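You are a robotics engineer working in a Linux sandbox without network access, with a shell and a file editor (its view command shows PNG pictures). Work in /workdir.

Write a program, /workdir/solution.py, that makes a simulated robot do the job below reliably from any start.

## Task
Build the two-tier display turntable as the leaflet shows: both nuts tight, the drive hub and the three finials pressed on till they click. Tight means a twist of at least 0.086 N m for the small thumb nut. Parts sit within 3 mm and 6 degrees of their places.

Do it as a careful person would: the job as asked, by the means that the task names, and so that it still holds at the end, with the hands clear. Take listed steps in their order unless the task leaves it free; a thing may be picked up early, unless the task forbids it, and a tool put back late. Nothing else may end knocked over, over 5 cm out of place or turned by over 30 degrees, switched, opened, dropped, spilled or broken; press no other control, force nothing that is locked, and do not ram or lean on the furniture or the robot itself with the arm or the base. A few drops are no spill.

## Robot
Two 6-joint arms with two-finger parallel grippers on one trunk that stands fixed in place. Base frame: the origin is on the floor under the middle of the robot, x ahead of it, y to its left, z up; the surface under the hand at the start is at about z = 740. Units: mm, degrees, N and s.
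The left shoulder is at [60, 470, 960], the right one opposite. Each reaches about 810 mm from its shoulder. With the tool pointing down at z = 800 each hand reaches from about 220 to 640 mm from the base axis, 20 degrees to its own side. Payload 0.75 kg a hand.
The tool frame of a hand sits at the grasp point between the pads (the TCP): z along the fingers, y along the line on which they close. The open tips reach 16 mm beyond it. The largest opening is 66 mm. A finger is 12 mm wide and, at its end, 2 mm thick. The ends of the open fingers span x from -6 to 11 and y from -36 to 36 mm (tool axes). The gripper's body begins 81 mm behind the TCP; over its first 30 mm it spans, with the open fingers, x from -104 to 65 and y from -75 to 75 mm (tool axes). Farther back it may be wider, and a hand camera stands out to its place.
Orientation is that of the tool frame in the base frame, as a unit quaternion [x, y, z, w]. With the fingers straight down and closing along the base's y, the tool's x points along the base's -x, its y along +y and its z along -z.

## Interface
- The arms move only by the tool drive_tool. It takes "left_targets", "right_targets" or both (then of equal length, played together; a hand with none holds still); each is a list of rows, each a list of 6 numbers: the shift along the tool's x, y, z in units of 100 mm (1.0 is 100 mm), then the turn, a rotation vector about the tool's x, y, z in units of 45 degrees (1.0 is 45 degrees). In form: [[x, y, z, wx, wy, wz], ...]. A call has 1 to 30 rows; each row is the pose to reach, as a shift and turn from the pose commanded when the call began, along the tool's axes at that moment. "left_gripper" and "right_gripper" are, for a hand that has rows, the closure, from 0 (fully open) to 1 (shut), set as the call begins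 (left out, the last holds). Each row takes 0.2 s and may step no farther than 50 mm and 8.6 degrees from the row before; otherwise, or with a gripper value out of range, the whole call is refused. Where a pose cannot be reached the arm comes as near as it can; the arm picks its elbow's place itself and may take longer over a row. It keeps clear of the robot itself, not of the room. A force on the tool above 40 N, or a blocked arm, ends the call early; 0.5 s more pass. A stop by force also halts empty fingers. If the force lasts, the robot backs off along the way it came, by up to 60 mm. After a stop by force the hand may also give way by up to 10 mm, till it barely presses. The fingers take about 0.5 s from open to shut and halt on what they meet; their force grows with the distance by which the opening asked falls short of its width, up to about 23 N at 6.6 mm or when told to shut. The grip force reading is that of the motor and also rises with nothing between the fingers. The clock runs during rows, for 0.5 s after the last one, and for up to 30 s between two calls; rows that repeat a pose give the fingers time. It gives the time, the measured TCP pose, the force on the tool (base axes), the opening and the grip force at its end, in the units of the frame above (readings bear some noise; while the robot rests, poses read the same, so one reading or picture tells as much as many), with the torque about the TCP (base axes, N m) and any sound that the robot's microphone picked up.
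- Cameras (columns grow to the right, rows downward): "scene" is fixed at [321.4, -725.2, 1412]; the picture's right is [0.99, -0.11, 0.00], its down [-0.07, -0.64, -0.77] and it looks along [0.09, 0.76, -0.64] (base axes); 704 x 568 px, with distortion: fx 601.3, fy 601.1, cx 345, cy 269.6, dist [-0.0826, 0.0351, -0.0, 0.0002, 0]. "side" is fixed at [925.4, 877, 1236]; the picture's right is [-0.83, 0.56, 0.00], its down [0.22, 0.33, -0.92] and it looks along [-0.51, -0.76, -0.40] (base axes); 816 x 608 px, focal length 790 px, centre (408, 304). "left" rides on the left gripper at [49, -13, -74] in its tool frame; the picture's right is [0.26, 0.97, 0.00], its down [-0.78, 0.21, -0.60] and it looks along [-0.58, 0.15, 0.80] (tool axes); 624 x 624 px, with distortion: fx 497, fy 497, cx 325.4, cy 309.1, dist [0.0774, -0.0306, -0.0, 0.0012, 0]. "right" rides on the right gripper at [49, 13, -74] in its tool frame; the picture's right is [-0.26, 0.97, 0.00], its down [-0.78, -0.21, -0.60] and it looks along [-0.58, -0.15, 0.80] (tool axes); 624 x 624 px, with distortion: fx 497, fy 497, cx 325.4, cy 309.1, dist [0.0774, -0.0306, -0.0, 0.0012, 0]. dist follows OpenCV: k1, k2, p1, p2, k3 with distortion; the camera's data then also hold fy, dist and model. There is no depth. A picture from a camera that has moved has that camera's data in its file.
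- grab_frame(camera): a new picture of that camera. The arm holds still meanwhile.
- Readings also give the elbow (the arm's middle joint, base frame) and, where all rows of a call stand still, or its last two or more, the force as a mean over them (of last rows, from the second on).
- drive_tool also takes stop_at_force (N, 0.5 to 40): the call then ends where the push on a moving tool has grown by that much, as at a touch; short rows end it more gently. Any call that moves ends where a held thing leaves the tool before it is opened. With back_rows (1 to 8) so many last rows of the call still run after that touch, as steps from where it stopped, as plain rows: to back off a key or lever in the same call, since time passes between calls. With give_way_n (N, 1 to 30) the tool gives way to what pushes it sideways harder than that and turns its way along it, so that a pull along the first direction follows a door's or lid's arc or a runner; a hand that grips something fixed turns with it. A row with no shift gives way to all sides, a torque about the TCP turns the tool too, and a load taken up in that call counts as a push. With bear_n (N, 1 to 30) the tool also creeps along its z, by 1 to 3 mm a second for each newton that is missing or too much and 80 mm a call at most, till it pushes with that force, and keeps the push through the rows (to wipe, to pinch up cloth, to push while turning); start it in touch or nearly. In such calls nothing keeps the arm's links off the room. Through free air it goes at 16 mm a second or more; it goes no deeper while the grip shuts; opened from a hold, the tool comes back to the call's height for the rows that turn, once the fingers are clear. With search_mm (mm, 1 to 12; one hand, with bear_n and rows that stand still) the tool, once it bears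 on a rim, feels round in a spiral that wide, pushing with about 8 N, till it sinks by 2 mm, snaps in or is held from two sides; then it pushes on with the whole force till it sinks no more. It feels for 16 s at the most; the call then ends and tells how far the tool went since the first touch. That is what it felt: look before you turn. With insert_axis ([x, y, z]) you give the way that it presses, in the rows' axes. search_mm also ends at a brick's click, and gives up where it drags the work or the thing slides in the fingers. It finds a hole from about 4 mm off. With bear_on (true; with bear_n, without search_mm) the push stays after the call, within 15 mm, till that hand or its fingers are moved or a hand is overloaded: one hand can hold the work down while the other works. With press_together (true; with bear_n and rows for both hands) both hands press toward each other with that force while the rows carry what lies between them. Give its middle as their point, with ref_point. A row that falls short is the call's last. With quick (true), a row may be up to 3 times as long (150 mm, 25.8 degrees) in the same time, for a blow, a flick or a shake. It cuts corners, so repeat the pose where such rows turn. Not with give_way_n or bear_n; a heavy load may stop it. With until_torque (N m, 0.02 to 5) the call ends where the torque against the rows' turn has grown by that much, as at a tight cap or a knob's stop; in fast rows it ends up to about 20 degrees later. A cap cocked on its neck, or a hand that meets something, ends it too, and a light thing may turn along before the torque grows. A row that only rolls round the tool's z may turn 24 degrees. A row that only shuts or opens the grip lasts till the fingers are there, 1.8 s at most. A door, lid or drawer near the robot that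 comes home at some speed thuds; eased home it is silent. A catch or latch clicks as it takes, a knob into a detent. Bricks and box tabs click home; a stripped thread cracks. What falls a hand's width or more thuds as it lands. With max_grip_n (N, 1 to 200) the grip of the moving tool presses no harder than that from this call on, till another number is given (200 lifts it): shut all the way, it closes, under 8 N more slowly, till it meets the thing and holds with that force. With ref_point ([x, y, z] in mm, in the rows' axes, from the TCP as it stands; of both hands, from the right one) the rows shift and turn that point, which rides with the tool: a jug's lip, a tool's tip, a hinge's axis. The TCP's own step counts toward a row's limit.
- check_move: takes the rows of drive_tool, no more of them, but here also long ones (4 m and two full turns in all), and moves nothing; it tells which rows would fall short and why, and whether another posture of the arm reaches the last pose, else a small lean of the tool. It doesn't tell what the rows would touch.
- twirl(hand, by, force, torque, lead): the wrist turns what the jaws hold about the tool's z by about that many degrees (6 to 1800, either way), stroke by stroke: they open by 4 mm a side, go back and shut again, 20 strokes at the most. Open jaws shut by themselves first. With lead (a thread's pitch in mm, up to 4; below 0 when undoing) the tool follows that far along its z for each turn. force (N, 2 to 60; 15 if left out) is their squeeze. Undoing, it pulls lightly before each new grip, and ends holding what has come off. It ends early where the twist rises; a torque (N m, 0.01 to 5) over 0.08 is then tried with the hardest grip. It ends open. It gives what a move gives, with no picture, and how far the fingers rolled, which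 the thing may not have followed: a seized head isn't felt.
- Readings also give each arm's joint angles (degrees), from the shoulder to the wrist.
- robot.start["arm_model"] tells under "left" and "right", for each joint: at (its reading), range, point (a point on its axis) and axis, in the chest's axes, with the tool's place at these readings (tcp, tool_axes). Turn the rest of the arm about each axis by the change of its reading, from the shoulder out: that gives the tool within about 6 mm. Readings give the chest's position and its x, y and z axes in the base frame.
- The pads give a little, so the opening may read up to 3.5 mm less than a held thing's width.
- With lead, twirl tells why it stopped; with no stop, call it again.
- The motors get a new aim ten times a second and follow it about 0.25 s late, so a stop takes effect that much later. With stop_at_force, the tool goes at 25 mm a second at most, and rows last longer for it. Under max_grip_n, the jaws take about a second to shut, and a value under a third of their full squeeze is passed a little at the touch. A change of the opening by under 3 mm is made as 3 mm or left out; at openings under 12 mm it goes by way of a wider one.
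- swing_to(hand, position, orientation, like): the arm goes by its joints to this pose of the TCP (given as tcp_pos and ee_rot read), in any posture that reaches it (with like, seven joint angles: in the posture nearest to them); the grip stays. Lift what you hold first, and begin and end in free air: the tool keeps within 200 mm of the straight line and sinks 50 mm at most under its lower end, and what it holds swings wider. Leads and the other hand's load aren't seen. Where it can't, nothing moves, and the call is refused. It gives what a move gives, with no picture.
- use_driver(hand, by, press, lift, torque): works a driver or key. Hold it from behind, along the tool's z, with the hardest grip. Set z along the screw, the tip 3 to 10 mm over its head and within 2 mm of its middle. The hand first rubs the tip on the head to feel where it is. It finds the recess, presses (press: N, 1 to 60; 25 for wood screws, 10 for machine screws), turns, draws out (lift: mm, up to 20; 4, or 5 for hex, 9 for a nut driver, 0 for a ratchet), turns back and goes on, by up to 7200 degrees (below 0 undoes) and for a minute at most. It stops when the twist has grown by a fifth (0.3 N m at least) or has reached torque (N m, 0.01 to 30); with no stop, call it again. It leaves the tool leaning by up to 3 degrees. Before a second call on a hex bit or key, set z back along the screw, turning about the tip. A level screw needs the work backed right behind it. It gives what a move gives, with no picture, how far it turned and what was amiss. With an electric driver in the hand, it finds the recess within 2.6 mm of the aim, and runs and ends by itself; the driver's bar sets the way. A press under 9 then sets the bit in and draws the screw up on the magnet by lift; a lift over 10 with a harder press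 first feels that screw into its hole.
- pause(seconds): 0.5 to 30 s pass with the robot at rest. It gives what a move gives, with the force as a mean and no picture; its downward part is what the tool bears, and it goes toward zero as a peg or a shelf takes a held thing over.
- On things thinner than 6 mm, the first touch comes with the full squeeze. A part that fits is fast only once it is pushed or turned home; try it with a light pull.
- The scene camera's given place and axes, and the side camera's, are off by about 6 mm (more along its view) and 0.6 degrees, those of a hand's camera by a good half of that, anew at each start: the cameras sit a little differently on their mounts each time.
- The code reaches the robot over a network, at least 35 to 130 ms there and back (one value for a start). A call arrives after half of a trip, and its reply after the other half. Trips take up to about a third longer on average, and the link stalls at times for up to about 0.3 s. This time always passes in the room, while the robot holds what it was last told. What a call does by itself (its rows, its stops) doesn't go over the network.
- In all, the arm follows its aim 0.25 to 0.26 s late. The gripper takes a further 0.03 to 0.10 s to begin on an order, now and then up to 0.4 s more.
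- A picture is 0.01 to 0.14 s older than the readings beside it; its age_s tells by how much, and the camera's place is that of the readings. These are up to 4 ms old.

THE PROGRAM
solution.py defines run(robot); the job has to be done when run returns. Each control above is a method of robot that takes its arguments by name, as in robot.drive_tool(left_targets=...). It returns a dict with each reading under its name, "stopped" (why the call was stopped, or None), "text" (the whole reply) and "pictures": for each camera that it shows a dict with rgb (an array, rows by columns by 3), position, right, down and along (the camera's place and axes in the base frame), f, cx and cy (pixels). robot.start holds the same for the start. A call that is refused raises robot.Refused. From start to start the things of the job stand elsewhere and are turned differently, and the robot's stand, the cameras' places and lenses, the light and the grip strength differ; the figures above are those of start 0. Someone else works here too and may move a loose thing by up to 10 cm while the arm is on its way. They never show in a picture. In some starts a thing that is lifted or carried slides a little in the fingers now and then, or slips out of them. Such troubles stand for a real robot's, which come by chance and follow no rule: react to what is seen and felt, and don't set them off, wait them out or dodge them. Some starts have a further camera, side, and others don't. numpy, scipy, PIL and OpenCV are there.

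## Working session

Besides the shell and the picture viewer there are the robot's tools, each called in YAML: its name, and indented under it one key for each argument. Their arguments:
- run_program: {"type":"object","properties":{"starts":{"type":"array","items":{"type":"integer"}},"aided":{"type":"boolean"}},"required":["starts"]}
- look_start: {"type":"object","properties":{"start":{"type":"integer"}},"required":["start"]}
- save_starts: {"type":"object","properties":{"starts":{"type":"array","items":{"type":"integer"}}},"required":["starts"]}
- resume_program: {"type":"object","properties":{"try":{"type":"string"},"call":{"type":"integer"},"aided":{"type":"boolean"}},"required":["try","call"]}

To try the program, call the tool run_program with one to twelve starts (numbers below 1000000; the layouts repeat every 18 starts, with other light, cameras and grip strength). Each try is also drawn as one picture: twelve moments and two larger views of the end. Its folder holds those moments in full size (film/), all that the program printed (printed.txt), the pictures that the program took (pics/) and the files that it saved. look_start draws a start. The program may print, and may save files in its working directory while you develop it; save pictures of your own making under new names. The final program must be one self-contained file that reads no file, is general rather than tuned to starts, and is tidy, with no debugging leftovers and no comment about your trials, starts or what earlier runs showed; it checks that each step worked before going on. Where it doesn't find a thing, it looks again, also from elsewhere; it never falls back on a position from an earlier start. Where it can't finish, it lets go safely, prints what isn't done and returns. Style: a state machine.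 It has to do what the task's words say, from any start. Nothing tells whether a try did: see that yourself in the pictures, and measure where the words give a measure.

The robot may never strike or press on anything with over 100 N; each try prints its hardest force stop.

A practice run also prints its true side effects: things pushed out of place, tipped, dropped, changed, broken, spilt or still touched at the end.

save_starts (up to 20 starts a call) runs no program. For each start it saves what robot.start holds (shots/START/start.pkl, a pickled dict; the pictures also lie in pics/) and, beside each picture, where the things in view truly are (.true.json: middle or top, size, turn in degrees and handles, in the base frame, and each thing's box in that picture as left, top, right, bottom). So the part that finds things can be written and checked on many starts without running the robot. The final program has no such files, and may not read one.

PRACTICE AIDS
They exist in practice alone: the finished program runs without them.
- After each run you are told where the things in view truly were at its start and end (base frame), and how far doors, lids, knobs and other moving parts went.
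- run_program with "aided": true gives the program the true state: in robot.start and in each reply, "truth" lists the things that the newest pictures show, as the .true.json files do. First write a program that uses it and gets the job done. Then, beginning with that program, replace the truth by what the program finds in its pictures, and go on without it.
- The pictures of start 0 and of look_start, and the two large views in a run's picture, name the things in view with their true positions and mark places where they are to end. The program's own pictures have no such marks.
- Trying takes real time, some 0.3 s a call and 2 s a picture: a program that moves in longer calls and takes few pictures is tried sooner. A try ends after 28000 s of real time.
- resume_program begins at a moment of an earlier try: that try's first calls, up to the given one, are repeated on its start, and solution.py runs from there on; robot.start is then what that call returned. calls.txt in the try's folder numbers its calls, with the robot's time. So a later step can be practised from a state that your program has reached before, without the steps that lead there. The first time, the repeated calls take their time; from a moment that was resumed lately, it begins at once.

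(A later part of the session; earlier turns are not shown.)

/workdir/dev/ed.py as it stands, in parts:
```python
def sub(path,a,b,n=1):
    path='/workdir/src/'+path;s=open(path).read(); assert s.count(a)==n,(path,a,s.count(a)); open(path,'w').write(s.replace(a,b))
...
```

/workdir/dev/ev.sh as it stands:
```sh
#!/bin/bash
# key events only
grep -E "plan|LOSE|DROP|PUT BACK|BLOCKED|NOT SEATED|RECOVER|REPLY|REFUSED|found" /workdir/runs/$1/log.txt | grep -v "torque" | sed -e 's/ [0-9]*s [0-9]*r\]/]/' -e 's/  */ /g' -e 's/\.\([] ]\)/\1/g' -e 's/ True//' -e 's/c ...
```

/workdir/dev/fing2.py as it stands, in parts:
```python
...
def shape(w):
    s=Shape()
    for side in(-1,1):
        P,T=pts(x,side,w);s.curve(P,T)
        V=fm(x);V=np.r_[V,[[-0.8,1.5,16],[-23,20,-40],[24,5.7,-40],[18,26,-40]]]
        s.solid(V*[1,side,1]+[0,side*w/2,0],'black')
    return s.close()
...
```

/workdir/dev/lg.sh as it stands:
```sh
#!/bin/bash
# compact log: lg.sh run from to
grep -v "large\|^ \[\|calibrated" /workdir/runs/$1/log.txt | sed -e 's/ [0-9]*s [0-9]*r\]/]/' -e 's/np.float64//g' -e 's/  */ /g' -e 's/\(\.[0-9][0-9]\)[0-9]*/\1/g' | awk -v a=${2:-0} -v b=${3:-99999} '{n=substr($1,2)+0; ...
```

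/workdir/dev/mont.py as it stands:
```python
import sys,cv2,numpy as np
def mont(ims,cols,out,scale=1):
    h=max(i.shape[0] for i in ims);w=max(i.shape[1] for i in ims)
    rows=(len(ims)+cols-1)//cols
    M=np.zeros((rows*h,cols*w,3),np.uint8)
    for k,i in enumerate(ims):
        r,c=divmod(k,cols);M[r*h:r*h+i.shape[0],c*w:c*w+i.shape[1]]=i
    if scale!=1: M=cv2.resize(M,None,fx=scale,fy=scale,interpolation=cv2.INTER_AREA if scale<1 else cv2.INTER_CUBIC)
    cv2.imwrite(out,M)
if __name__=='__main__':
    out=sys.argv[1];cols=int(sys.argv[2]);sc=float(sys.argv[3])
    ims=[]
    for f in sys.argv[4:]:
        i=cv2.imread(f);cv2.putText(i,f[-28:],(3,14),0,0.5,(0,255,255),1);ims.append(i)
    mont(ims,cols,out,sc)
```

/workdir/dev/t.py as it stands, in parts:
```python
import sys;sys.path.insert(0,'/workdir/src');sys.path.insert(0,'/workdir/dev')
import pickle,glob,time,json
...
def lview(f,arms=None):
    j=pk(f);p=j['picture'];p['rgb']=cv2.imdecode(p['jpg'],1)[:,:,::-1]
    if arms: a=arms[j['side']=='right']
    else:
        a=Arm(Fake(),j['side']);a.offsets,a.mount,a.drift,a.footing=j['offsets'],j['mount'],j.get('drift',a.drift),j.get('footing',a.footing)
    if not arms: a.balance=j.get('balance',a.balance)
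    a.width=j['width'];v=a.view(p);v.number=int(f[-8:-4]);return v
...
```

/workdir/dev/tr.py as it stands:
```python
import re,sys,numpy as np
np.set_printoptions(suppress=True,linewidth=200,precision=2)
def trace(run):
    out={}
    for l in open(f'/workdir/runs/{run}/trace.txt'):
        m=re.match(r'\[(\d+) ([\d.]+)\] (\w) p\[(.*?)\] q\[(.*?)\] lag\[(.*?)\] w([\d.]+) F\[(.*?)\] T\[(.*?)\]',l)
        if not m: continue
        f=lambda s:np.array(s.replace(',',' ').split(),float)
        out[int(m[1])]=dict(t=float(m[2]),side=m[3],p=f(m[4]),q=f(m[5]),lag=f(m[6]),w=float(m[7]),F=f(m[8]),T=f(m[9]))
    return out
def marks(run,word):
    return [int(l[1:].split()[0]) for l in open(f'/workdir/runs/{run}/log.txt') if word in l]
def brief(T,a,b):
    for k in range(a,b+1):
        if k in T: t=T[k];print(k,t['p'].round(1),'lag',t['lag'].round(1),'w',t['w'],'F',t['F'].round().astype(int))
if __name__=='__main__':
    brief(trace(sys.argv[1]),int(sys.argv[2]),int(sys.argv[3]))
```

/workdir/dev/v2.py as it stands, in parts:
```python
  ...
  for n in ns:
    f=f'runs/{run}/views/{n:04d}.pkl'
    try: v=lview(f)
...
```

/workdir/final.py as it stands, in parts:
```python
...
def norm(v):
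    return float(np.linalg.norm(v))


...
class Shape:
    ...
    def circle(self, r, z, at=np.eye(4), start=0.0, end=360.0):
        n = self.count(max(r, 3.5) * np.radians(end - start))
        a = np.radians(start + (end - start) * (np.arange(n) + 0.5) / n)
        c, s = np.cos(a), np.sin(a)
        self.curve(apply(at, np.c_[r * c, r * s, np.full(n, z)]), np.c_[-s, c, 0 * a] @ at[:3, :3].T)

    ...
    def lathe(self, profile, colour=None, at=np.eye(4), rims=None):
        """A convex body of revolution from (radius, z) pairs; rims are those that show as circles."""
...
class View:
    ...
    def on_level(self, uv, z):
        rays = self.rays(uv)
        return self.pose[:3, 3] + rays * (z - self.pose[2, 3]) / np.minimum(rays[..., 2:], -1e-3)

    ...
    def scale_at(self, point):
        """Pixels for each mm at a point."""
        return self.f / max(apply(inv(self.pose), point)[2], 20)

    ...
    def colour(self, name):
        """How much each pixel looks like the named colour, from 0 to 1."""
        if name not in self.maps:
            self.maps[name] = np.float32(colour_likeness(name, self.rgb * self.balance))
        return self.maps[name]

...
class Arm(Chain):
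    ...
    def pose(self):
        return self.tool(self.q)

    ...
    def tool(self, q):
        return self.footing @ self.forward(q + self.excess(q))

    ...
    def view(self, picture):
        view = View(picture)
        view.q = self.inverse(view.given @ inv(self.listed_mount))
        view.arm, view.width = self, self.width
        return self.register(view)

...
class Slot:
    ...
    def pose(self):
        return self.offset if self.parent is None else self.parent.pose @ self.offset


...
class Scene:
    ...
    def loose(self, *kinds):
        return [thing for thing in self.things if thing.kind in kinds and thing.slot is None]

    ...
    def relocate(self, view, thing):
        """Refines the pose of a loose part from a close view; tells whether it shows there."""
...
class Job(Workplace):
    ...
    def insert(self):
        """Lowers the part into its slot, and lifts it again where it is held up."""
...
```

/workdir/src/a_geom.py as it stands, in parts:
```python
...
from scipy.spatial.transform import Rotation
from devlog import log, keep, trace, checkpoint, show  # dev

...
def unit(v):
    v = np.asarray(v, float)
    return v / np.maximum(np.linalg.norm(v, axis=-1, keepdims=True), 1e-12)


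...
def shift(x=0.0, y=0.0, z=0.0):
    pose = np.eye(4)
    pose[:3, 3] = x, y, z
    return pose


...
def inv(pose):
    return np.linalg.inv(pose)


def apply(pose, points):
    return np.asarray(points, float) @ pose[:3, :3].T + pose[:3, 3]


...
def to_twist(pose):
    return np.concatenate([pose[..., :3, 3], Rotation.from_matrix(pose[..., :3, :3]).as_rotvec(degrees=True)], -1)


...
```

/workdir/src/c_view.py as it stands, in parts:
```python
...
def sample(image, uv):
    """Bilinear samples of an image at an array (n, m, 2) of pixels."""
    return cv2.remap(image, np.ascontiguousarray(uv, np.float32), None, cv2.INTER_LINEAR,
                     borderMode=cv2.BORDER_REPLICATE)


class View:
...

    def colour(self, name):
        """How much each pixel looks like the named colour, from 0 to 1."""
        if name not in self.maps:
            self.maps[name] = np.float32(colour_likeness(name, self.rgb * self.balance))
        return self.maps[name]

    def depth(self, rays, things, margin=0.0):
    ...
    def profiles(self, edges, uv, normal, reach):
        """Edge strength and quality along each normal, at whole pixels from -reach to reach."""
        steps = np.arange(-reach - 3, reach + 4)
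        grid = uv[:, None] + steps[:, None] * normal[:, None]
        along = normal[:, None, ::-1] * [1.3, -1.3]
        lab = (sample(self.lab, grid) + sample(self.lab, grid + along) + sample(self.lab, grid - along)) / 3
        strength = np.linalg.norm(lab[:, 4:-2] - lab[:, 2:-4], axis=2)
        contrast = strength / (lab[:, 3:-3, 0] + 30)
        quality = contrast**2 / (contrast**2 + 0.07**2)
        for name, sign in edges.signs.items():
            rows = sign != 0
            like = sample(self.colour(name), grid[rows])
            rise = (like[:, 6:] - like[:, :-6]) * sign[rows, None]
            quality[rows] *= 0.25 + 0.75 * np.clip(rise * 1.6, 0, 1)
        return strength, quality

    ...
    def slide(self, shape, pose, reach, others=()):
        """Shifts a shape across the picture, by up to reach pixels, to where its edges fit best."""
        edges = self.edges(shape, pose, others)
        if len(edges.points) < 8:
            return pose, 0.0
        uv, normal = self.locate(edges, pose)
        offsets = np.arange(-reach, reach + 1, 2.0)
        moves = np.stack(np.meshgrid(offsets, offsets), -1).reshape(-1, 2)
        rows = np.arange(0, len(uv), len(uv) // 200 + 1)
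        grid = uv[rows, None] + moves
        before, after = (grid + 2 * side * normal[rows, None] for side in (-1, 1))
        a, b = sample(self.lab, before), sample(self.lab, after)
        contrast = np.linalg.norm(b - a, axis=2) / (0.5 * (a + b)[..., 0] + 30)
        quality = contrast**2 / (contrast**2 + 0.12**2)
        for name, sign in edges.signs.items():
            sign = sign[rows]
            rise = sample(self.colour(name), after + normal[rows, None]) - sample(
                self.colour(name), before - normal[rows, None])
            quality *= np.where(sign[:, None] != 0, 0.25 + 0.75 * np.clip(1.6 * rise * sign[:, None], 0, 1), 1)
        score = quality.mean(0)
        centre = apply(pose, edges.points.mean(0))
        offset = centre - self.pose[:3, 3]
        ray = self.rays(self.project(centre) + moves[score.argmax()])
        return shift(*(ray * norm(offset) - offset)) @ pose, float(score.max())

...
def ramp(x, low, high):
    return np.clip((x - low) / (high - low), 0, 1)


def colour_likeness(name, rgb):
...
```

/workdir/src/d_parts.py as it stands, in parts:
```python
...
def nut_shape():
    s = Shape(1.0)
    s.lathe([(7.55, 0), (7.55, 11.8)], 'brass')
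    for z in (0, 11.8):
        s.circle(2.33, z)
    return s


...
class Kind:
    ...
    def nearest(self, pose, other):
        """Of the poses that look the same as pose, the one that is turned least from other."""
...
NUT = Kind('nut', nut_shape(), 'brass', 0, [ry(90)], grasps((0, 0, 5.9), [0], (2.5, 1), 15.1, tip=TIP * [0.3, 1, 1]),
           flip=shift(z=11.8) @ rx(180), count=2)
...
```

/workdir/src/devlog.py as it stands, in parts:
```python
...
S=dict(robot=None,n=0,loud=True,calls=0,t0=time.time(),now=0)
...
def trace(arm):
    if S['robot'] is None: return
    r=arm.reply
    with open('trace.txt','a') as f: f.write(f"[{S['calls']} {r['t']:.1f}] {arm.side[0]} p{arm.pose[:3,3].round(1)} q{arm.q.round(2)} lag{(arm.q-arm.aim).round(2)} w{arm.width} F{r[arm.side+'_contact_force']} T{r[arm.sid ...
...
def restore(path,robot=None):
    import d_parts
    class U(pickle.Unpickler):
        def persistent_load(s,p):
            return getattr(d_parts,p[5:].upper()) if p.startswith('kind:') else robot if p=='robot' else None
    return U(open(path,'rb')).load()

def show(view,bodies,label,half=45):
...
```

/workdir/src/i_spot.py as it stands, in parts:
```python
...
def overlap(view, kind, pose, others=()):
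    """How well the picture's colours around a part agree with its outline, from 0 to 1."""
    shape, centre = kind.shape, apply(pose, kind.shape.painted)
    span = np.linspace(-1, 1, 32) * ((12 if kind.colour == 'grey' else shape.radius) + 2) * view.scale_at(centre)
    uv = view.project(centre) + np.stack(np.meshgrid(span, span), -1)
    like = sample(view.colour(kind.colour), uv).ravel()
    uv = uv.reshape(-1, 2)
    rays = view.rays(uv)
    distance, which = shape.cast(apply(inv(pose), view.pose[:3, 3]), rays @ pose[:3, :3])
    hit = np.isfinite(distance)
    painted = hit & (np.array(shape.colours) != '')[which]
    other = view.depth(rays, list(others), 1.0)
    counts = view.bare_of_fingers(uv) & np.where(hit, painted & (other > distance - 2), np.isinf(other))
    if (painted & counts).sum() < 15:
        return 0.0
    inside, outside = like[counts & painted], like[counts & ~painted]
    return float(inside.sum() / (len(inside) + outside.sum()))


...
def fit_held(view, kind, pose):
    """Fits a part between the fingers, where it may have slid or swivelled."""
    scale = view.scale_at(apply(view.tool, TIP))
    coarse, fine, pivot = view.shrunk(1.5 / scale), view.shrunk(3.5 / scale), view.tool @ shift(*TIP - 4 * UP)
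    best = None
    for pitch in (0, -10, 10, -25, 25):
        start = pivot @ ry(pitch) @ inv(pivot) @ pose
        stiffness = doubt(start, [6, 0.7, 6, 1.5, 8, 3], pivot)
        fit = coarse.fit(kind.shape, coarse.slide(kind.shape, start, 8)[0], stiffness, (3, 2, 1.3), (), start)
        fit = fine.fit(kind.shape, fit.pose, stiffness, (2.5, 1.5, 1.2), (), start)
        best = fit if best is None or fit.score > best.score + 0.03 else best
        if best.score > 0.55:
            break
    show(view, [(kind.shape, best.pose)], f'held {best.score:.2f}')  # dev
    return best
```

View /tmp/m.png

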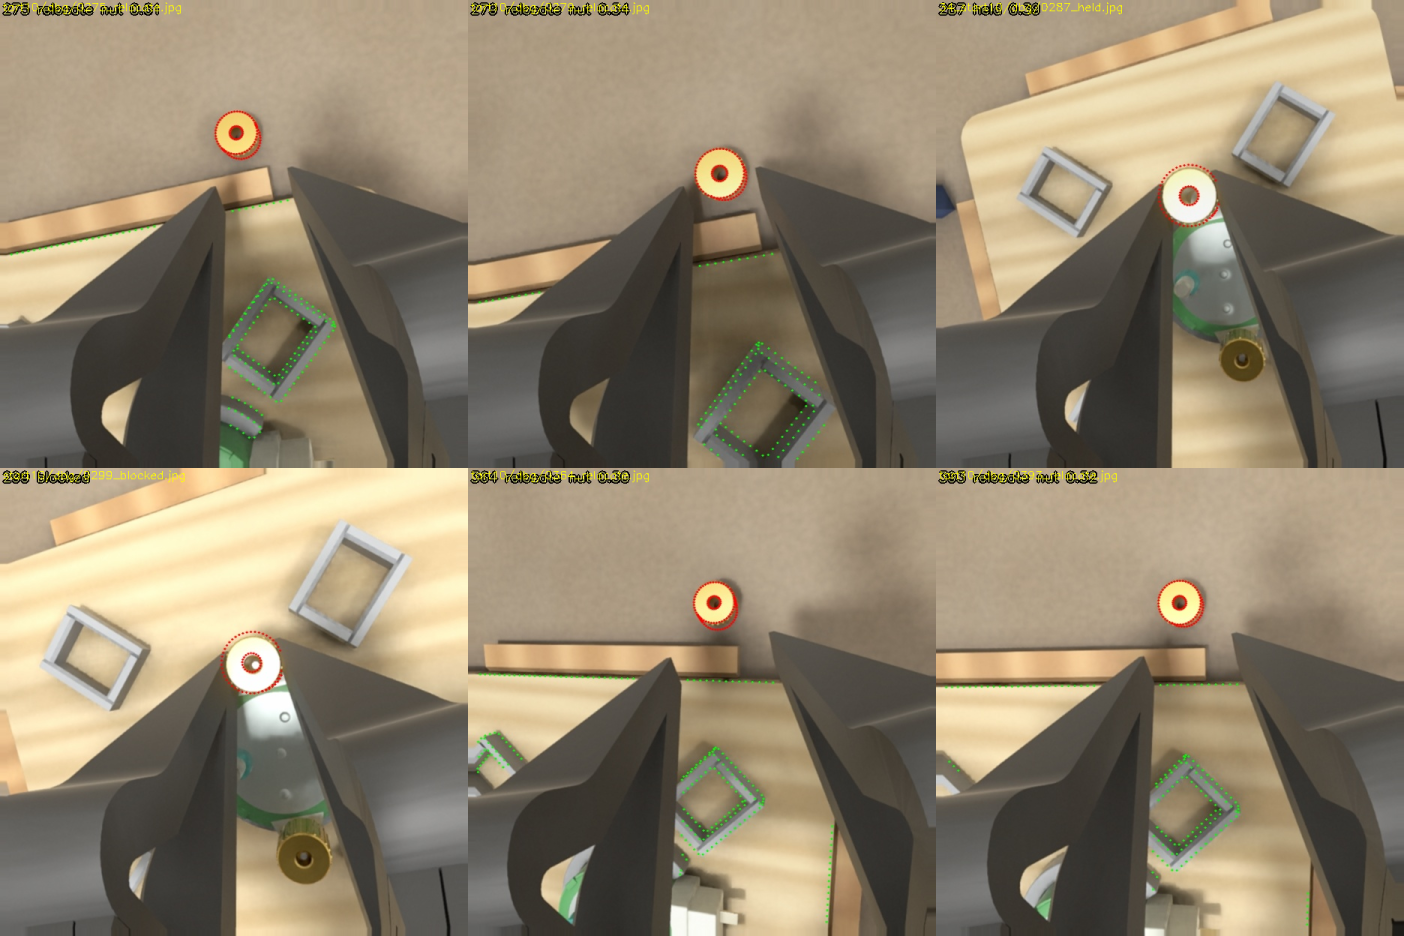

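```bash
cd /workdir && export OMP_NUM_THREADS=1 && cat > /tmp/a.py <<'E'
import sys;sys.path.insert(0,'/workdir/dev')
from t import *
ims=[]
for run,n in (('034_start10',279),('034_start10',287),('034_start10',364),('034_start10',393),('034_start17',272)):
    v=lview(f'runs/{run}/views/{n:04d}.pkl');print(v.balance, v.rgb[175,340],v.rgb[100,100])
    sl=np.s_[110:330,230:450]
    ims+= [cv2.resize(np.uint8(v.rgb[sl][...,::-1]),None,fx=1.3,fy=1.3)]
for run,n in (('034_start10',279),('034_start10',287),('034_start10',364),('034_start10',393),('034_start17',272)):
    v=lview(f'runs/{run}/views/{n:04d}.pkl')
    ims+= [cv2.resize(np.uint8(255*v.colour('brass')[sl])[...,None].repeat(3,2),None,fx=1.3,fy=1.3)]
mont(ims,5,'/tmp/m.png')
E
python /tmp/a.py; cat runs/03[1-4]*/log.txt | grep " held " | sed 's/.*held //; s/[][]//g' | awk '{d=sqrt($2*$2+$4*$4); b=(d<0.5?0:d<1?1:d<2?2:d<3?3:d<5?4:5); h[b]++; s[b]+=$1} END{for(i=0;i<6;i++)print i,h[i],s[i]/h[i]}'; grep " held " runs/03[1-4]*/log.txt | sed 's/log.txt//; s/[][]/ /g' | awk '{d=sqrt($7*$7+$9*$9); if(d>4)print}' | head -30
```

```text
[0.98 1.   1.02] [155.12 138.12 112.12] [154.06 133.97 107.25]
[0.98 1.   1.02] [225.83 199.24 148.51] [153.03 132.84 105.83]
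[0.98 1.   1.02] [251.31 235.86 135.57] [151.19 131.19 104.62]
[0.98 1.   1.02] [254.94 245.03 137.43] [163. 142. 113.]
[0.99 1.   1.03] [254.24 254.53 179.35] [254.94 254.94 254.94]
0 226 0.68323
1 77 0.680649
2 52 0.622692
3 15 0.742
4 10 0.579
5 5 0.452
runs/034_start0/: 266 554s 674r  held 0.46  -3.14 -0.56  3.11  0.09 16.47  0.03 
runs/034_start0/: 296 600s 716r  held 0.43  -3.59 -0.24  6.05 -0.74 10.39  0.84 
runs/034_start0/: 299 610s 727r  held 0.6   4.89  0.3  -6.46  0.84 -8.48 -1.09 
runs/034_start0/: 330 656s 771r  held 0.76    3.53   0.21  -2.2    0.27 -13.46  -0.18 
runs/034_start0/: 358 694s 806r  held 0.54  -2.2   0.4   3.68  1.43  9.77 -1.63 
runs/034_start10/: 287 505s 655r  held 0.39   5.94  0.02 -9.48  0.37  2.8   0.27 
runs/034_start10/: 343 549s 729r  held 0.38  -4.63 -0.78 10.5  -1.2  10.59 -0.29 
runs/034_start10/: 345 552s 733r  held 0.46    4.43  -0.18  -2.75  -0.21 -28.01  -0.21 
runs/034_start13/: 1066 1477s 1693r  held 0.6  -2.8  -0.88  3.37  0.13  4.39 -0.17 
runs/034_start13/: 1240 1673s 1982r  held 0.76    4.13  -0.05  -0.53   0.09 -22.32  -0.2  
```

View /tmp/m.png

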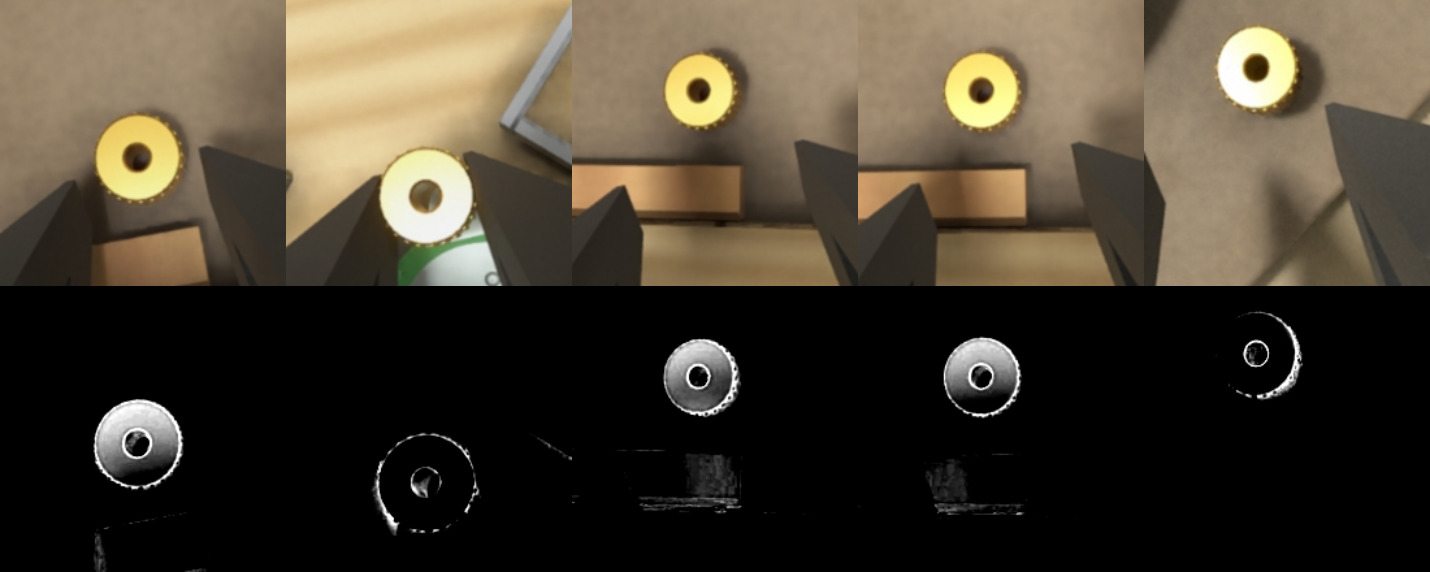

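```bash
cd /workdir && export OMP_NUM_THREADS=1 && sed -n 1,150p src/b_shape.py | grep -n "def \|\"\"\"" ; sed -n '/def lathe/,/def ball/p' src/b_shape.py; cat > /tmp/a.py <<'E'
import sys;sys.path.insert(0,'/workdir/dev')
from t import *
for run,ck,n in (('034_start10',273,275),('034_start10',273,279),('034_start10',362,364),('034_start10',391,393),('034_start17',268,272),('034_start17',279,281)):
    job=devlog.restore(f'runs/{run}/ck/{ck:04d}.pkl')
    v=lview(f'runs/{run}/views/{n:04d}.pkl')
    m=np.uint8(v.rgb[...,0]>200);m[:,:270]=0;m[:,400:]=0;m[270:]=0
    cs=sorted(cv2.findContours(m,cv2.RETR_LIST,cv2.CHAIN_APPROX_NONE)[0],key=cv2.contourArea)[::-1][:2]
    for c in cs:
        P=v.on_level(c[:,0].astype(float),job.scene.floor+11.8)
        print(n,P.mean(0).round(1),np.linalg.norm(P-P.mean(0),axis=1).mean().round(2),0.5/v.scale_at(P.mean(0)),end=' | ')
    print()
E
python /tmp/a.py
```

```text
9:    """A union of convex solids with sampled edges."""
11:    def __init__(self, spacing=1.5):
15:    def solid(self, corners, colour=None):
19:    def curve(self, points, tangents, crease=False):
22:    def count(self, length):
25:    def line(self, a, b, crease=False):
31:    def circle(self, r, z, at=np.eye(4), start=0.0, end=360.0):
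37:    def prism(self, outline, z0, z1, colour=None, at=np.eye(4), edges=True):
44:    def box(self, x0, x1, y0, y1, z0, z1, colour=None, at=np.eye(4), edges=True):
47:    def lathe(self, profile, colour=None, at=np.eye(4), rims=None):
48:        """A convex body of revolution from (radius, z) pairs; rims are those that show as circles."""
61:    def ball(self, r, z, colour=None):
67:    def close(self):
68:        """Works out the solids' faces and drops the edges that are buried or flush."""
87:    def clearance(self, points):
88:        """About how far each point lies outside the shape (below 0: inside)."""
92:    def outline(self, eye):
93:        """Points and tangents of all edges, with the outlines of round solids as seen from eye."""
114:    def cast(self, eye, rays, shrink=0.0):
115:        """For unit rays from eye: the distance to the first solid (inf: none) and that solid's number."""
131:    """Several shapes, at poses in a common frame, that are fitted as one."""
133:    def __init__(self, bodies):
137:    def outline(self, eye):
144:    def cast(self, eye, rays, shrink=0.0):
    def lathe(self, profile, colour=None, at=np.eye(4), rims=None):
        """A convex body of revolution from (radius, z) pairs; rims are those that show as circles."""
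        sides = 12 if max(r for r, _ in profile) < 20 else 32
        a = np.arange(sides) * 2 * np.pi / sides
        rings = [np.c_[r * np.cos(a), r * np.sin(a), np.full(sides, z)] for r, z in profile]
        self.solid(apply(at, np.concatenate(rings)), colour)
        for i in range(len(profile)) if rims is None else rims:
            self.circle(*profile[i], at)
        for (r0, z0), (r1, z1) in zip(profile, profile[1:]):
            n = self.count(np.hypot(r1 - r0, z1 - z0))
            for s in (np.arange(n) + 0.5) / n:
                centre = apply(at, [0, 0, z0 + s * (z1 - z0)])
                self.cones.append(np.r_[centre, at[:3, 2], r0 + s * (r1 - r0), (r1 - r0) / (z1 - z0)])

    def ball(self, r, z, colour=None):
275 [613.1 -60.2 764.2] 7.11 0.13339826543234523 | 275 [594.1 -64.2 764.2] 5.06 0.13322537854741937 | 
279 [612.9 -59.8 764.2] 7.14 0.11411429453617382 | 279 [612.9 -59.7 764.2] 2.79 0.11412548425502786 | 
364 [615.4 -59.5 764.2] 7.13 0.13749711370953765 | 364 [595.4 -45.6 764.2] 3.48 0.14370713181104394 | 
393 [615.5 -59.4 764.2] 7.19 0.13141439255827359 | 393 [615.5 -59.5 764.2] 2.74 0.1314136092840398 | 
272 [ 620.5 -110.5  761.9] 7.25 0.122574956644051 | 272 [ 620.7 -110.6  761.9] 2.7 0.1225404288311445 | 
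281 [ 620.3 -110.4  761.9] 7.24 0.1298641709184901 | 281 [ 620.4 -110.4  761.9] 2.72 0.12983802994504642 | 
```

```bash
cd /workdir && export OMP_NUM_THREADS=1 && cat > /tmp/e.py <<'E'
import sys;sys.path.insert(0,'/workdir/dev')
from ed import *
sub('c_view.py','''    def colour(self, name):
        """How much each pixel looks like the named colour, from 0 to 1."""
        if name not in self.maps:
            self.maps[name] = np.float32(colour_likeness(name, self.rgb * self.balance))
        return self.maps[name]
''','''    def colour(self, name, or_glare=False):
        """How much each pixel looks like the named colour, from 0 to 1. Brass may also show as glare."""
        key = name, or_glare and name == 'brass'
        if key not in self.maps:
            glare = ramp(self.rgb[..., 0], 238, 250) * ramp(self.rgb[..., 1], 195, 215) if key[1] else 0
            self.maps[key] = np.float32(np.maximum(colour_likeness(name, self.rgb * self.balance), glare))
        return self.maps[key]

    def border(self, name, uv, inward):
        """How well the border of a colour shows at some pixels, from 0.25 to 1."""
        rise = sample(self.colour(name, True), uv + 3 * inward) - sample(self.colour(name), uv - 3 * inward)
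        return 0.25 + 0.75 * np.clip(1.6 * rise, 0, 1)
''')
sub('c_view.py','''            like = sample(self.colour(name), grid[rows])
            rise = (like[:, 6:] - like[:, :-6]) * sign[rows, None]
            quality[rows] *= 0.25 + 0.75 * np.clip(rise * 1.6, 0, 1)
''','''            quality[rows] *= self.border(name, grid[rows, 3:-3], (sign[:, None] * normal)[rows, None])
''')
sub('c_view.py','''        before, after = (grid + 2 * side * normal[rows, None] for side in (-1, 1))
        a, b = sample(self.lab, before), sample(self.lab, after)
''','''        a, b = (sample(self.lab, grid + 2 * side * normal[rows, None]) for side in (-1, 1))
''')
sub('c_view.py','''            sign = sign[rows]
            rise = sample(self.colour(name), after + normal[rows, None]) - sample(
                self.colour(name), before - normal[rows, None])
            quality *= np.where(sign[:, None] != 0, 0.25 + 0.75 * np.clip(1.6 * rise * sign[:, None], 0, 1), 1)
''','''            quality *= np.where(sign[rows, None], self.border(name, grid, (sign[:, None] * normal)[rows, None]), 1)
''')
sub('i_spot.py','''    like = sample(view.colour(kind.colour), uv).ravel()
''','''    like, maybe = (sample(view.colour(kind.colour, or_glare), uv).ravel() for or_glare in (False, True))
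''')
sub('i_spot.py','inside, outside = like[counts & painted], like','inside, outside = maybe[counts & painted], like')
sub('d_parts.py',"""    s.lathe([(7.55, 0), (7.55, 11.8)], 'brass')
    for z in (0, 11.8):
        s.circle(2.33, z)""","""    s.lathe([(7.2, 0), (7.55, 0.5), (7.55, 11.3), (7.2, 11.8)], 'brass', rims=[0, 3])
    for z in (0, 11.8):
        s.circle(2.5, z)""")
sub('i_spot.py','''            break
    show(view, [(kind.shape, best.pose)], f'held''','''            break
    centre = apply(best.pose, kind.shape.centre)
    ray, moved = unit(centre - view.pose[:3, 3]), centre - apply(pose, kind.shape.centre)
    likely = 0.5 + kind.shape.radius / 20 + norm(np.cross(moved, ray))
    best.pose = shift(*(np.clip(moved @ ray, -likely, likely) - moved @ ray) * ray) @ best.pose
    dump('held', view, kind.name, pose, best.pose, best.score)  # dev
    show(view, [(kind.shape, best.pose)], f'held''')
sub('i_spot.py','''    """Fits a part between the fingers, where it may have slid or swivelled."""''','''    """Fits a part between the fingers, where it may have slid or swivelled. Its distance shows poorly."""''')
sub('a_geom.py','checkpoint, show  # dev','checkpoint, show, dump  # dev')
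E
python /tmp/e.py; cat >> src/devlog.py <<'E'
def dump(name,view,*a):
    if S['robot'] is None: return
    with open('dumps.pkl','ab') as f: pickle.dump((name,view.number,*a),f)
E
cat > /tmp/a.py <<'E'
import sys;sys.path.insert(0,'/workdir/dev')
from t import *
import tr
for run,ck,ns in (('034_start10',273,(275,279)),('034_start10',362,(364,)),('034_start10',391,(393,)),('034_start17',268,(272,)),('034_start17',279,(281,)),('034_start17',157,(159,162))):
    job=devlog.restore(f'runs/{run}/ck/{ck:04d}.pkl')
    for n in ns:
        v=lview(f'runs/{run}/views/{n:04d}.pkl')
        nut=min(job.scene.loose(NUT),key=lambda t:norm(t.centre-v.tool[:3,3]))
        job.scene.relocate(v,nut)
    for c,g,hs in ((273,282,(287,291,302,306)),(157,165,(171,174))):
      if ck==c:
        T=tr.trace(run);arm=job.arms[T[g]['side']=='r'];held=inv(arm.tool(T[g]['q']))@nut.pose
        for n in hs:
            v=lview(f'runs/{run}/views/{n:04d}.pkl');f=fit_held(v,NUT,v.tool@held)
            print('held',n,round(f.score,2),to_twist(inv(v.tool)@NUT.nearest(f.pose,v.tool@held)@inv(held)))
E
python /tmp/a.py; grep -E "^\[(159|162|171|174) .*(held|reloc)" runs/034_start17/log.txt
```

```text
relocate nut 0.67 77 [-0.16 -0.27  0.32  0.1   0.04 -0.  ]
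relocate nut 0.52 68 [-0.15  0.37  0.36  0.23 -0.32  0.  ]
held 287 0.73 [ 2.23 -1.04 -1.91 -0.4  -3.1  -0.3 ]
held 291 0.93 [ 1.89 -1.01 -1.85 -0.38 -1.95 -0.28]
held 302 0.89 [ 1.95 -1.04 -1.96 -0.29 -2.57 -0.23]
held 306 0.87 [ 2.   -1.05 -1.98 -0.37 -2.99 -0.29]
relocate nut 0.56 96 [ 0.42  0.52  0.55  1.96 -1.65  0.  ]
relocate nut 0.66 68 [-0.43 -0.08  0.32  0.11 -0.14 -0.  ]
relocate nut 0.55 71 [-0.03 -0.64  0.38 -0.03 -0.05  0.  ]
relocate nut 0.54 69 [-1.32 -0.82  0.24  0.07 -0.05 -0.  ]
relocate nut 0.69 100 [-1.09  1.1   2.95  0.76  0.74  0.  ]
relocate nut 0.61 101 [-0.03  0.16 -0.16  0.15  0.35  0.  ]
held 171 0.74 [ 0.63 -0.02 -0.7  -0.98 -1.72  0.02]
held 174 0.71 [ 0.85 -0.04 -1.09 -0.41 -1.43  0.01]
[159 317s 452r] relocate nut 0.6 117 [-0.21 -0.09 -0.53  1.29  0.86 -0.  ]
[162 319s 454r] relocate nut 0.51 118 [-0.07  0.03 -0.02 -0.43  0.91  0.  ]
[171 330s 464r] held 0.62 [ 1.5  -0.1  -1.37  0.04 -1.7   0.  ]
[174 332s 466r] held 0.59 [ 0.32 -0.19 -0.33 -0.17 -0.5  -0.  ]
```

```bash
cd /workdir && dev/ev.sh 034_start0 64 1000 | awk '!/REPLY.*force/ || n++<2' | grep -v RECOVER | head -60
```

```text
[64] found platter [524 444 769] [-4 2 57]
[64] found motor [624 -88 771] [ -0 0 -11]
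[64] found bracket [312 500 771] [ -0 -0 119]
[64] found bracket [299 206 770] [ -0 0 138]
[64] found bracket [342 234 770] [-0 -0 28]
[64] found bracket [360 21 769] [-0 -0 28]
[64] found hub [310 21 759] [-0 -0 73]
[64] found roller [ 363 -183 765] [-69 70 69]
[64] found roller [ 363 -125 765] [-69 70 69]
[64] found roller [363 -67 766] [-69 69 69]
[64] found roller [ 363 -241 765] [-69 69 69]
[64] found finial [363 60 763] [ 0 -0 -3]
[64] found nut VAGUE [286 128 758] [1 2 7]
[64] found nut VAGUE [ 585 -360 750] [ 73 69 -77]
[64] found finial [ 427 -312 762] [ 0 0 -0]
[64] found finial [ 321 -331 762] [-0 -0 -3]
[64] found pillar [503 -63 792] [ 0 -0 -2]
[64] found pillar [ 503 -163 792] [ 0 -0 0]
[64] found pillar [ 503 -113 792] [ 0 -0 2]
[70] found nut [286 128 758] [1 2 8]
[77] found nut [ 585 -360 750] [-64 72 64]
[77] plan motor [624 -88 771] right to [489 73 765] 6.1 7.1 tilt 30
[117] plan nut [286 128 758] left to [517 73 784] 0.3 1.3 tilt 11
[249] plan nut [ 585 -360 750] right to [459 73 784] 6.7 6.7 tilt 45
[266] PUT BACK 0.5
[281] plan nut [ 585 -360 749] right to [459 74 784] 9.0 7.5 tilt 41
[296] PUT BACK 0.5
[312] plan nut [ 587 -360 752] right to [459 74 784] 14.7 5.8 tilt 44
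[327] PUT BACK 0.5
[343] plan nut [ 589 -361 749] right to [459 74 784] 16.7 7.5 tilt 41
[358] PUT BACK 0.5
[375] plan nut [ 589 -361 749] right to [459 74 784] 19.1 7.5 tilt 41
[505] plan hub [310 21 759] left to [488 87 791] 1.1 0.1 tilt 5
[538] REPLY swing_to None ['heard: snap']
[544] plan bracket [360 21 769] left to [536 40 765] 2.2 1.9 tilt 20
[577] plan bracket [312 500 771] left to [439 40 765] 0.0 0.6 tilt 0
[610] plan bracket [342 234 770] left to [536 136 765] 0.1 0.2 tilt 5
[643] plan bracket [299 206 770] left to [440 136 766] 0.1 0.1 tilt 5
[671] plan roller [ 363 -241 765] right to [537 38 795] 0.1 7.7 tilt 0
[689] PUT BACK 0
[706] plan roller [ 363 -183 765] right to [537 38 795] 0.1 7.7 tilt 0
[723] PUT BACK 0
[741] plan roller [ 362 -241 766] right to [537 38 795] 3.7 7.7 tilt 15
[768] BLOCKED 14.0
[783] BLOCKED 12.4
[799] BLOCKED 12.5
[816] BLOCKED 12.5
[819] PUT BACK 4
[823] REPLY swing_to stopped (right hand): the force on the tool passed its limit at 40 N (the readings are fr
[832] REPLY swing_to stopped (right hand): the force on the tool passed its limit at 58 N (the readings are fr
[970] NOT SEATED
[970] LOSE bracket [536 39 783]
```

```bash
cd /workdir && export OMP_NUM_THREADS=1 && dev/lg.sh 034_start0 671 690;  dev/lg.sh 034_start0 741 770; python dev/tr.py 034_start0 760 768;  python dev/tr.py 034_start0 816 834; ls runs/034_start0/dbg | awk '$0>"0740" && $0<"0835"' | tr '\n' ' '
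```

```text
[671] anchor base 0.69 1016 [ 0.65 -0.8 0.49 0.25 0.15 -0.12]
[671] gauge bracket 0.61 212 [-0.04 0.16 -0.92] [0.06 0.75 0.11]
[671] plan roller [ 363. -241. 765.] right to [537. 38. 795.] True costs 0.1 7.7 tilt 0
[674] relocate cradled 0.67 256 [ 0.66 0.79 0.12 0.46 -0.82 0.02]
 step 32.0 [30.39 0.85]; step 22.0 [20.83 1.25]; again [22.73 0.83];
[678] relocate cradled 0.64 272 [-0.17 -0.18 -0.19 -0.74 -0.08 0.07]
 creep 0.0 [15.02 0.55]; creep 0 [5.83 1.47]; creep 0 [-0.31 1.4 ];
[681] grip at [-0.31 1.4 ]
[682] gripped 22.9 24
 creep 0.0 [9.83 0.37]; creep 0 [5.51 1.09]; creep 0 [1.65 0.29]; creep 0 [-1.01 0.92];
[689] PUT BACK 0
[741] plan roller [ 362. -241. 766.] right to [537. 38. 795.] True costs 3.7 7.7 tilt 15
[743] relocate cradled 0.69 268 [0.18 0.09 0.27 0.22 1.41 0.06]
 step 32.0 [32.18 0.53]; step 21.6 [21.45 0.75];
[746] relocate cradled 0.68 264 [-0.25 -0.15 0.27 -0.13 -0.08 -0.06]
 creep 0.0 [13.21 0.7 ]; creep 0 [4.69 0.16]; creep 0 [-0.3 0.14];
[749] grip at [-0.3 0.14]
[750] gripped 22.9 24
 creep 0.0 [10.97 1.34]; creep 0 [6.93 0.62]; creep 0 [2.91 0.72]; creep 0 [-0.8 0.27];
[759] held 0.75 [ 0.14 -0.09 -0.29 0. -0.41 -0.06]
[759] anchor base 0.69 926 [-0.75 0.87 0.03 -0.11 -0.02 -0.04]
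 step 18.6 [19.22 0.65]; step 12.6 [16.37 1.34];
[762] held 0.73 [-0.01 -0.01 0.03 0. 0.02 -0.01]
[762] anchor base 0.69 900 [ 0.04 0.06 -0.14 -0.14 0.03 -0.01]
 step 9.6 [15.72 2.6 ]; again [15.45 0.17]; creep 0.0 [15.7 1.94]; creep 2.5 [15.42 0.17]; creep 5.0 [15.13 0.25]; creep 7.5 [14.79 1.66];
[768] inserted [13.99 1.66]
[768] BLOCKED 14.0
760 [531.1  37.2 822.7] lag [-0.3  0.8  0.2  0.6  0.6 -0.8] w 22.9 F [-18 -19   1]
761 [531.1  38.5 819.8] lag [-0.2  0.6 -0.9  0.1  0.7 -0. ] w 22.9 F [7 8 6]
763 [532.   39.3 818.9] lag [ 0.2  0.2 -0.5 -0.3  0.   0.5] w 22.9 F [12 15 10]
764 [530.3  37.5 818.7] lag [ 0.2  1.2  0.6 -0.  -0.2  0.1] w 22.9 F [-12 -13   0]
765 [531.7  38.7 818.1] lag [-0.2 -0.   0.3  0.2 -0.9 -0.5] w 22.9 F [15 16  8]
766 [530.4  37.6 817.9] lag [-0.1  0.  -0.2 -0.3  0.1 -0. ] w 22.9 F [-14 -17   5]
767 [530.6  37.5 817.6] lag [ 0.2 -0.8 -0.3 -0.3 -1.   0.5] w 22.9 F [15 17 14]
768 [529.4  36.1 817.3] lag [-0.2 -1.3  0.3  0.1 -1.1  0. ] w 22.9 F [ 0 -2 12]
816 [532.3  38.8 816. ] lag [ 0.3 -2.  -1.2 -0.1 -1.3  0.1] w 22.9 F [17 21 19]
818 [532.   38.6 817.1] lag [0.1 2.4 0.6 0.1 0.4 0.1] w 22.9 F [-7 -7 -3]
819 [531.5  37.6 824.2] lag [ 0.2  3.8 -0.2  0.3  0.6 -0.1] w 22.9 F [ 8 10 -6]
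820 [ 358.7 -241.1  802.9] lag [ 0.  -0.8 -0.4 -0.1  1.2 -0.2] w 23.2 F [ 0  0 23]
822 [ 358.8 -240.6  802.9] lag [-0.2 -1.6  0.8  0.4  1.4 -1.4] w 23.2 F [-20 -17  28]
823 [ 358.8 -240.   803.1] lag [-0.1 -2.6  0.6  0.4  2.8 -1.5] w 23.2 F [2 2 6]
824 [ 358.8 -240.   803.1] lag [ 0.1  0.4 -0.   0.   0.6 -0.1] w 22.9 F [-4 -3  9]
825 [ 358.8 -240.   803.1] lag [ 0.1  0.4 -0.   0.   0.6 -0.1] w 22.9 F [-5 -1  8]
826 [ 358.8 -240.   803.3] lag [ 0.1  1.5  0.4  0.   0.4 -0. ] w 22.9 F [-5 -3  1]
827 [ 359.  -239.6  805.7] lag [-0.   2.3  0.6  0.2 -0.1 -0.2] w 22.9 F [-2 -2 -6]
828 [ 359.6 -240.7  815.9] lag [ 0.2  2.2  0.8  0.1 -0.3 -0.2] w 22.9 F [-4 -1 -8]
829 [ 359.  -240.6  802.7] lag [ 0.1 -0.9 -0.4 -0.1  1.2 -0.4] w 23.2 F [-1 -1 27]
831 [ 359.2 -240.5  802.7] lag [ 0.3 -1.5 -0.2 -0.3  2.  -0.8] w 23.2 F [-9 -6 30]
832 [ 359.  -240.4  802.9] lag [ 0.4 -2.6 -0.5 -0.3  2.9 -0.9] w 22.9 F [0 1 7]
833 [ 359.  -240.4  802.9] lag [ 0.   0.4  0.   0.   0.6 -0.1] w 22.9 F [-4 -1  8]
834 [ 359.  -240.4  802.9] lag [ 0.   0.4  0.   0.   0.6 -0.1] w 22.9 F [-5 -3  9]
0743_relocate.jpg 0746_relocate.jpg 0759_anchor.jpg 0759_held.jpg 0762_anchor.jpg 0762_held.jpg 0769_blocked.jpg 0772_anchor.jpg 0772_held.jpg 0776_anchor.jpg 0776_held.jpg 0784_blocked.jpg 0787_anchor.jpg 0787_held.jpg 0791_anchor.jpg 0791_held.jpg 0800_blocked.jpg 0803_anchor.jpg 0803_held.jpg 0807_anchor.jpg 0807_held.jpg 0817_blocked.jpg 0821_held.jpg 0830_held.jpg 
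```

```bash
cd /workdir && python dev/mont.py /tmp/m.png 3 0.75 runs/034_start0/dbg/{0759_anchor,0769_blocked,0821_held}.jpg; python dev/tr.py 034_start0 755 759; grep -E "^\[(749|758|760|820) " runs/034_start0/trace.txt | cut -c1-120
```

```text
755 [ 365.  -237.9  790.6] lag [-0.   2.3 -0.2 -0.3 -0.2 -0.3] w 22.9 F [10  7 -4]
756 [ 365.3 -237.9  798.6] lag [-0.1  2.3  0.8  0.1 -0.3 -0.3] w 22.9 F [-3 -2 -6]
757 [ 365.3 -238.   816.1] lag [-0.1  2.3  0.8  0.1 -0.2 -0.3] w 22.9 F [-1  0 -6]
758 [531.1  34.  823.1] lag [-0.   0.8 -0.  -0.2  0.4  0.1] w 22.9 F [-12 -12   0]
[749 1230.0] r p[ 364.8 -237.9  775.9] q[ 33.61  32.95 102.12   9.32  56.73 -59.09] lag[ 0.27  0.17 -0.19 -0.39  0.05  0
[758 1242.8] r p[531.1  34.  823.1] q[ 47.58  63.26  35.88  -1.5   49.91 -83.29] lag[-0.04  0.82 -0.03 -0.21  0.36  0.11
[760 1244.1] r p[531.1  37.2 822.7] q[ 47.89  63.8   35.05  -2.09  49.75 -82.89] lag[-0.29  0.81  0.23  0.62  0.63 -0.83
[820 1297.4] r p[ 358.7 -241.1  802.9] q[ 38.15  22.51 112.97  -0.69  44.63 -48.18] lag[ 0.05 -0.81 -0.35 -0.08  1.17 -0
```

View /tmp/m.png

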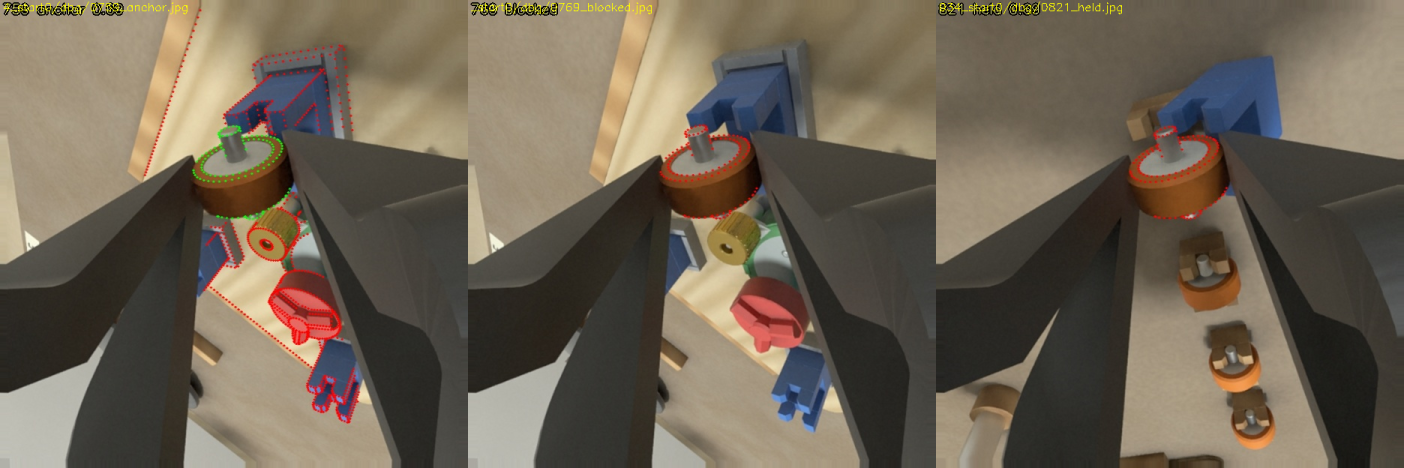

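```bash
cd /workdir && python - <<'E'
import sys;sys.path.insert(0,'dev')
from mont import *
ims=[]
for f in ('0266_held','0296_held','0299_held','0327_held','0330_held','0358_held','0361_held','0390_held'):
    i=cv2.imread(f'runs/034_start0/dbg/{f}.jpg')
    if i is None: continue
    i=cv2.resize(i[160:360,230:430],None,fx=1.75,fy=1.75);cv2.putText(i,f,(3,14),0,0.5,(0,255,255),1);ims.append(i)
mont(ims,4,'/tmp/m.png')
E
dev/lg.sh 034_start0 249 400 | grep -E "held|reloc|grip"
```

```text
[252] relocate nut 0.52 119 [ 0.38 0.36 0.18 1.41 1.02 -0. ]
[257] relocate nut 0.51 118 [-0.3 -0.39 -0.34 -1.18 0.44 -0. ]
[259] grip at [0.33 0.52]
[260] gripped 14.5 15.1
[266] held 0.46 [-3.14 -0.56 3.11 0.09 16.47 0.03]
[269] held 0.61 [ 3.25 1.91 -1.82 0.17 -14.47 -0.48]
[271] held 0.75 [ 0.46 0.34 0.07 -0.96 -1.86 0.99]
[274] held 0.73 [ 0.11 0.07 -0.21 -0.29 -0.05 0.3 ]
[283] relocate nut 0.49 119 [-0.17 -0.45 0.21 -0.5 0.12 -0. ]
[286] relocate nut 0.42 114 [-0.63 0.02 -0.37 -0.15 0.05 0. ]
[289] grip at [1.51 0.18]
[290] gripped 13.9 15.1
[296] held 0.43 [-3.59 -0.24 6.05 -0.74 10.39 0.84]
[299] held 0.6 [ 4.89 0.3 -6.46 0.84 -8.48 -1.09]
[301] held 0.6 [-0.13 0.04 0.13 0.02 0.25 -0.03]
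[304] held 0.62 [ 0.2 0.02 -0.42 -0.18 0.23 0.23]
[314] relocate nut 0.53 118 [ 2.1 0.38 0.25 2.05 0.55 -0. ]
[317] relocate nut 0.47 118 [ 0.06 0.04 -0.05 -0.14 0.11 -0. ]
[320] grip at [0.6 1.53]
[321] gripped 14.2 15.1
[327] held 0.48 [-2.61 -0.15 2.67 -0.55 14.55 0.63]
[330] held 0.76 [ 3.53 0.21 -2.2 0.27 -13.46 -0.18]
[332] held 0.72 [ 0.01 0.13 -0.64 0.23 1.21 -0.24]
[335] held 0.71 [-0.35 -0.56 1.6 -0.77 -2.11 0.83]
[345] relocate nut 0.55 118 [ 0.24 -0.68 0.13 -0.56 -0.2 -0. ]
[348] relocate nut 0.43 116 [-0.44 -0.2 -0.16 -0.68 -0.07 -0. ]
[351] grip at [0.35 1.48]
[352] gripped 13.9 15.1
[358] held 0.54 [-2.2 0.4 3.68 1.43 9.77 -1.63]
[361] held 0.55 [ 2.88 0.14 -2.64 -0.28 -8.77 -0.24]
[363] held 0.59 [-1.34 0.3 2.79 1.17 -0.2 -1.44]
[368] held 0.56 [ 0.19 0.1 -0.13 0.09 -0.58 -0.18]
[377] relocate nut 0.51 119 [-0.9 -1.47 -0.79 4.04 -1.12 0. ]
[382] relocate nut 0.46 116 [-0.86 -0.16 -0.47 0.85 0.11 0. ]
[387] grip at [1.05 0.51]
[388] gripped 13.9 15.1
[394] held 0.41 [ 0.84 0.36 1.12 0.61 0.06 -0.73]
[399] held 0.5 [-0.32 -0.67 0.17 -0.27 0.44 0.33][ WARN:0@0.043] global loadsave.cpp:275 findDecoder imread_('runs/034_start0/dbg/0390_held.jpg'): can't open/read file: check file path/integrity
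```

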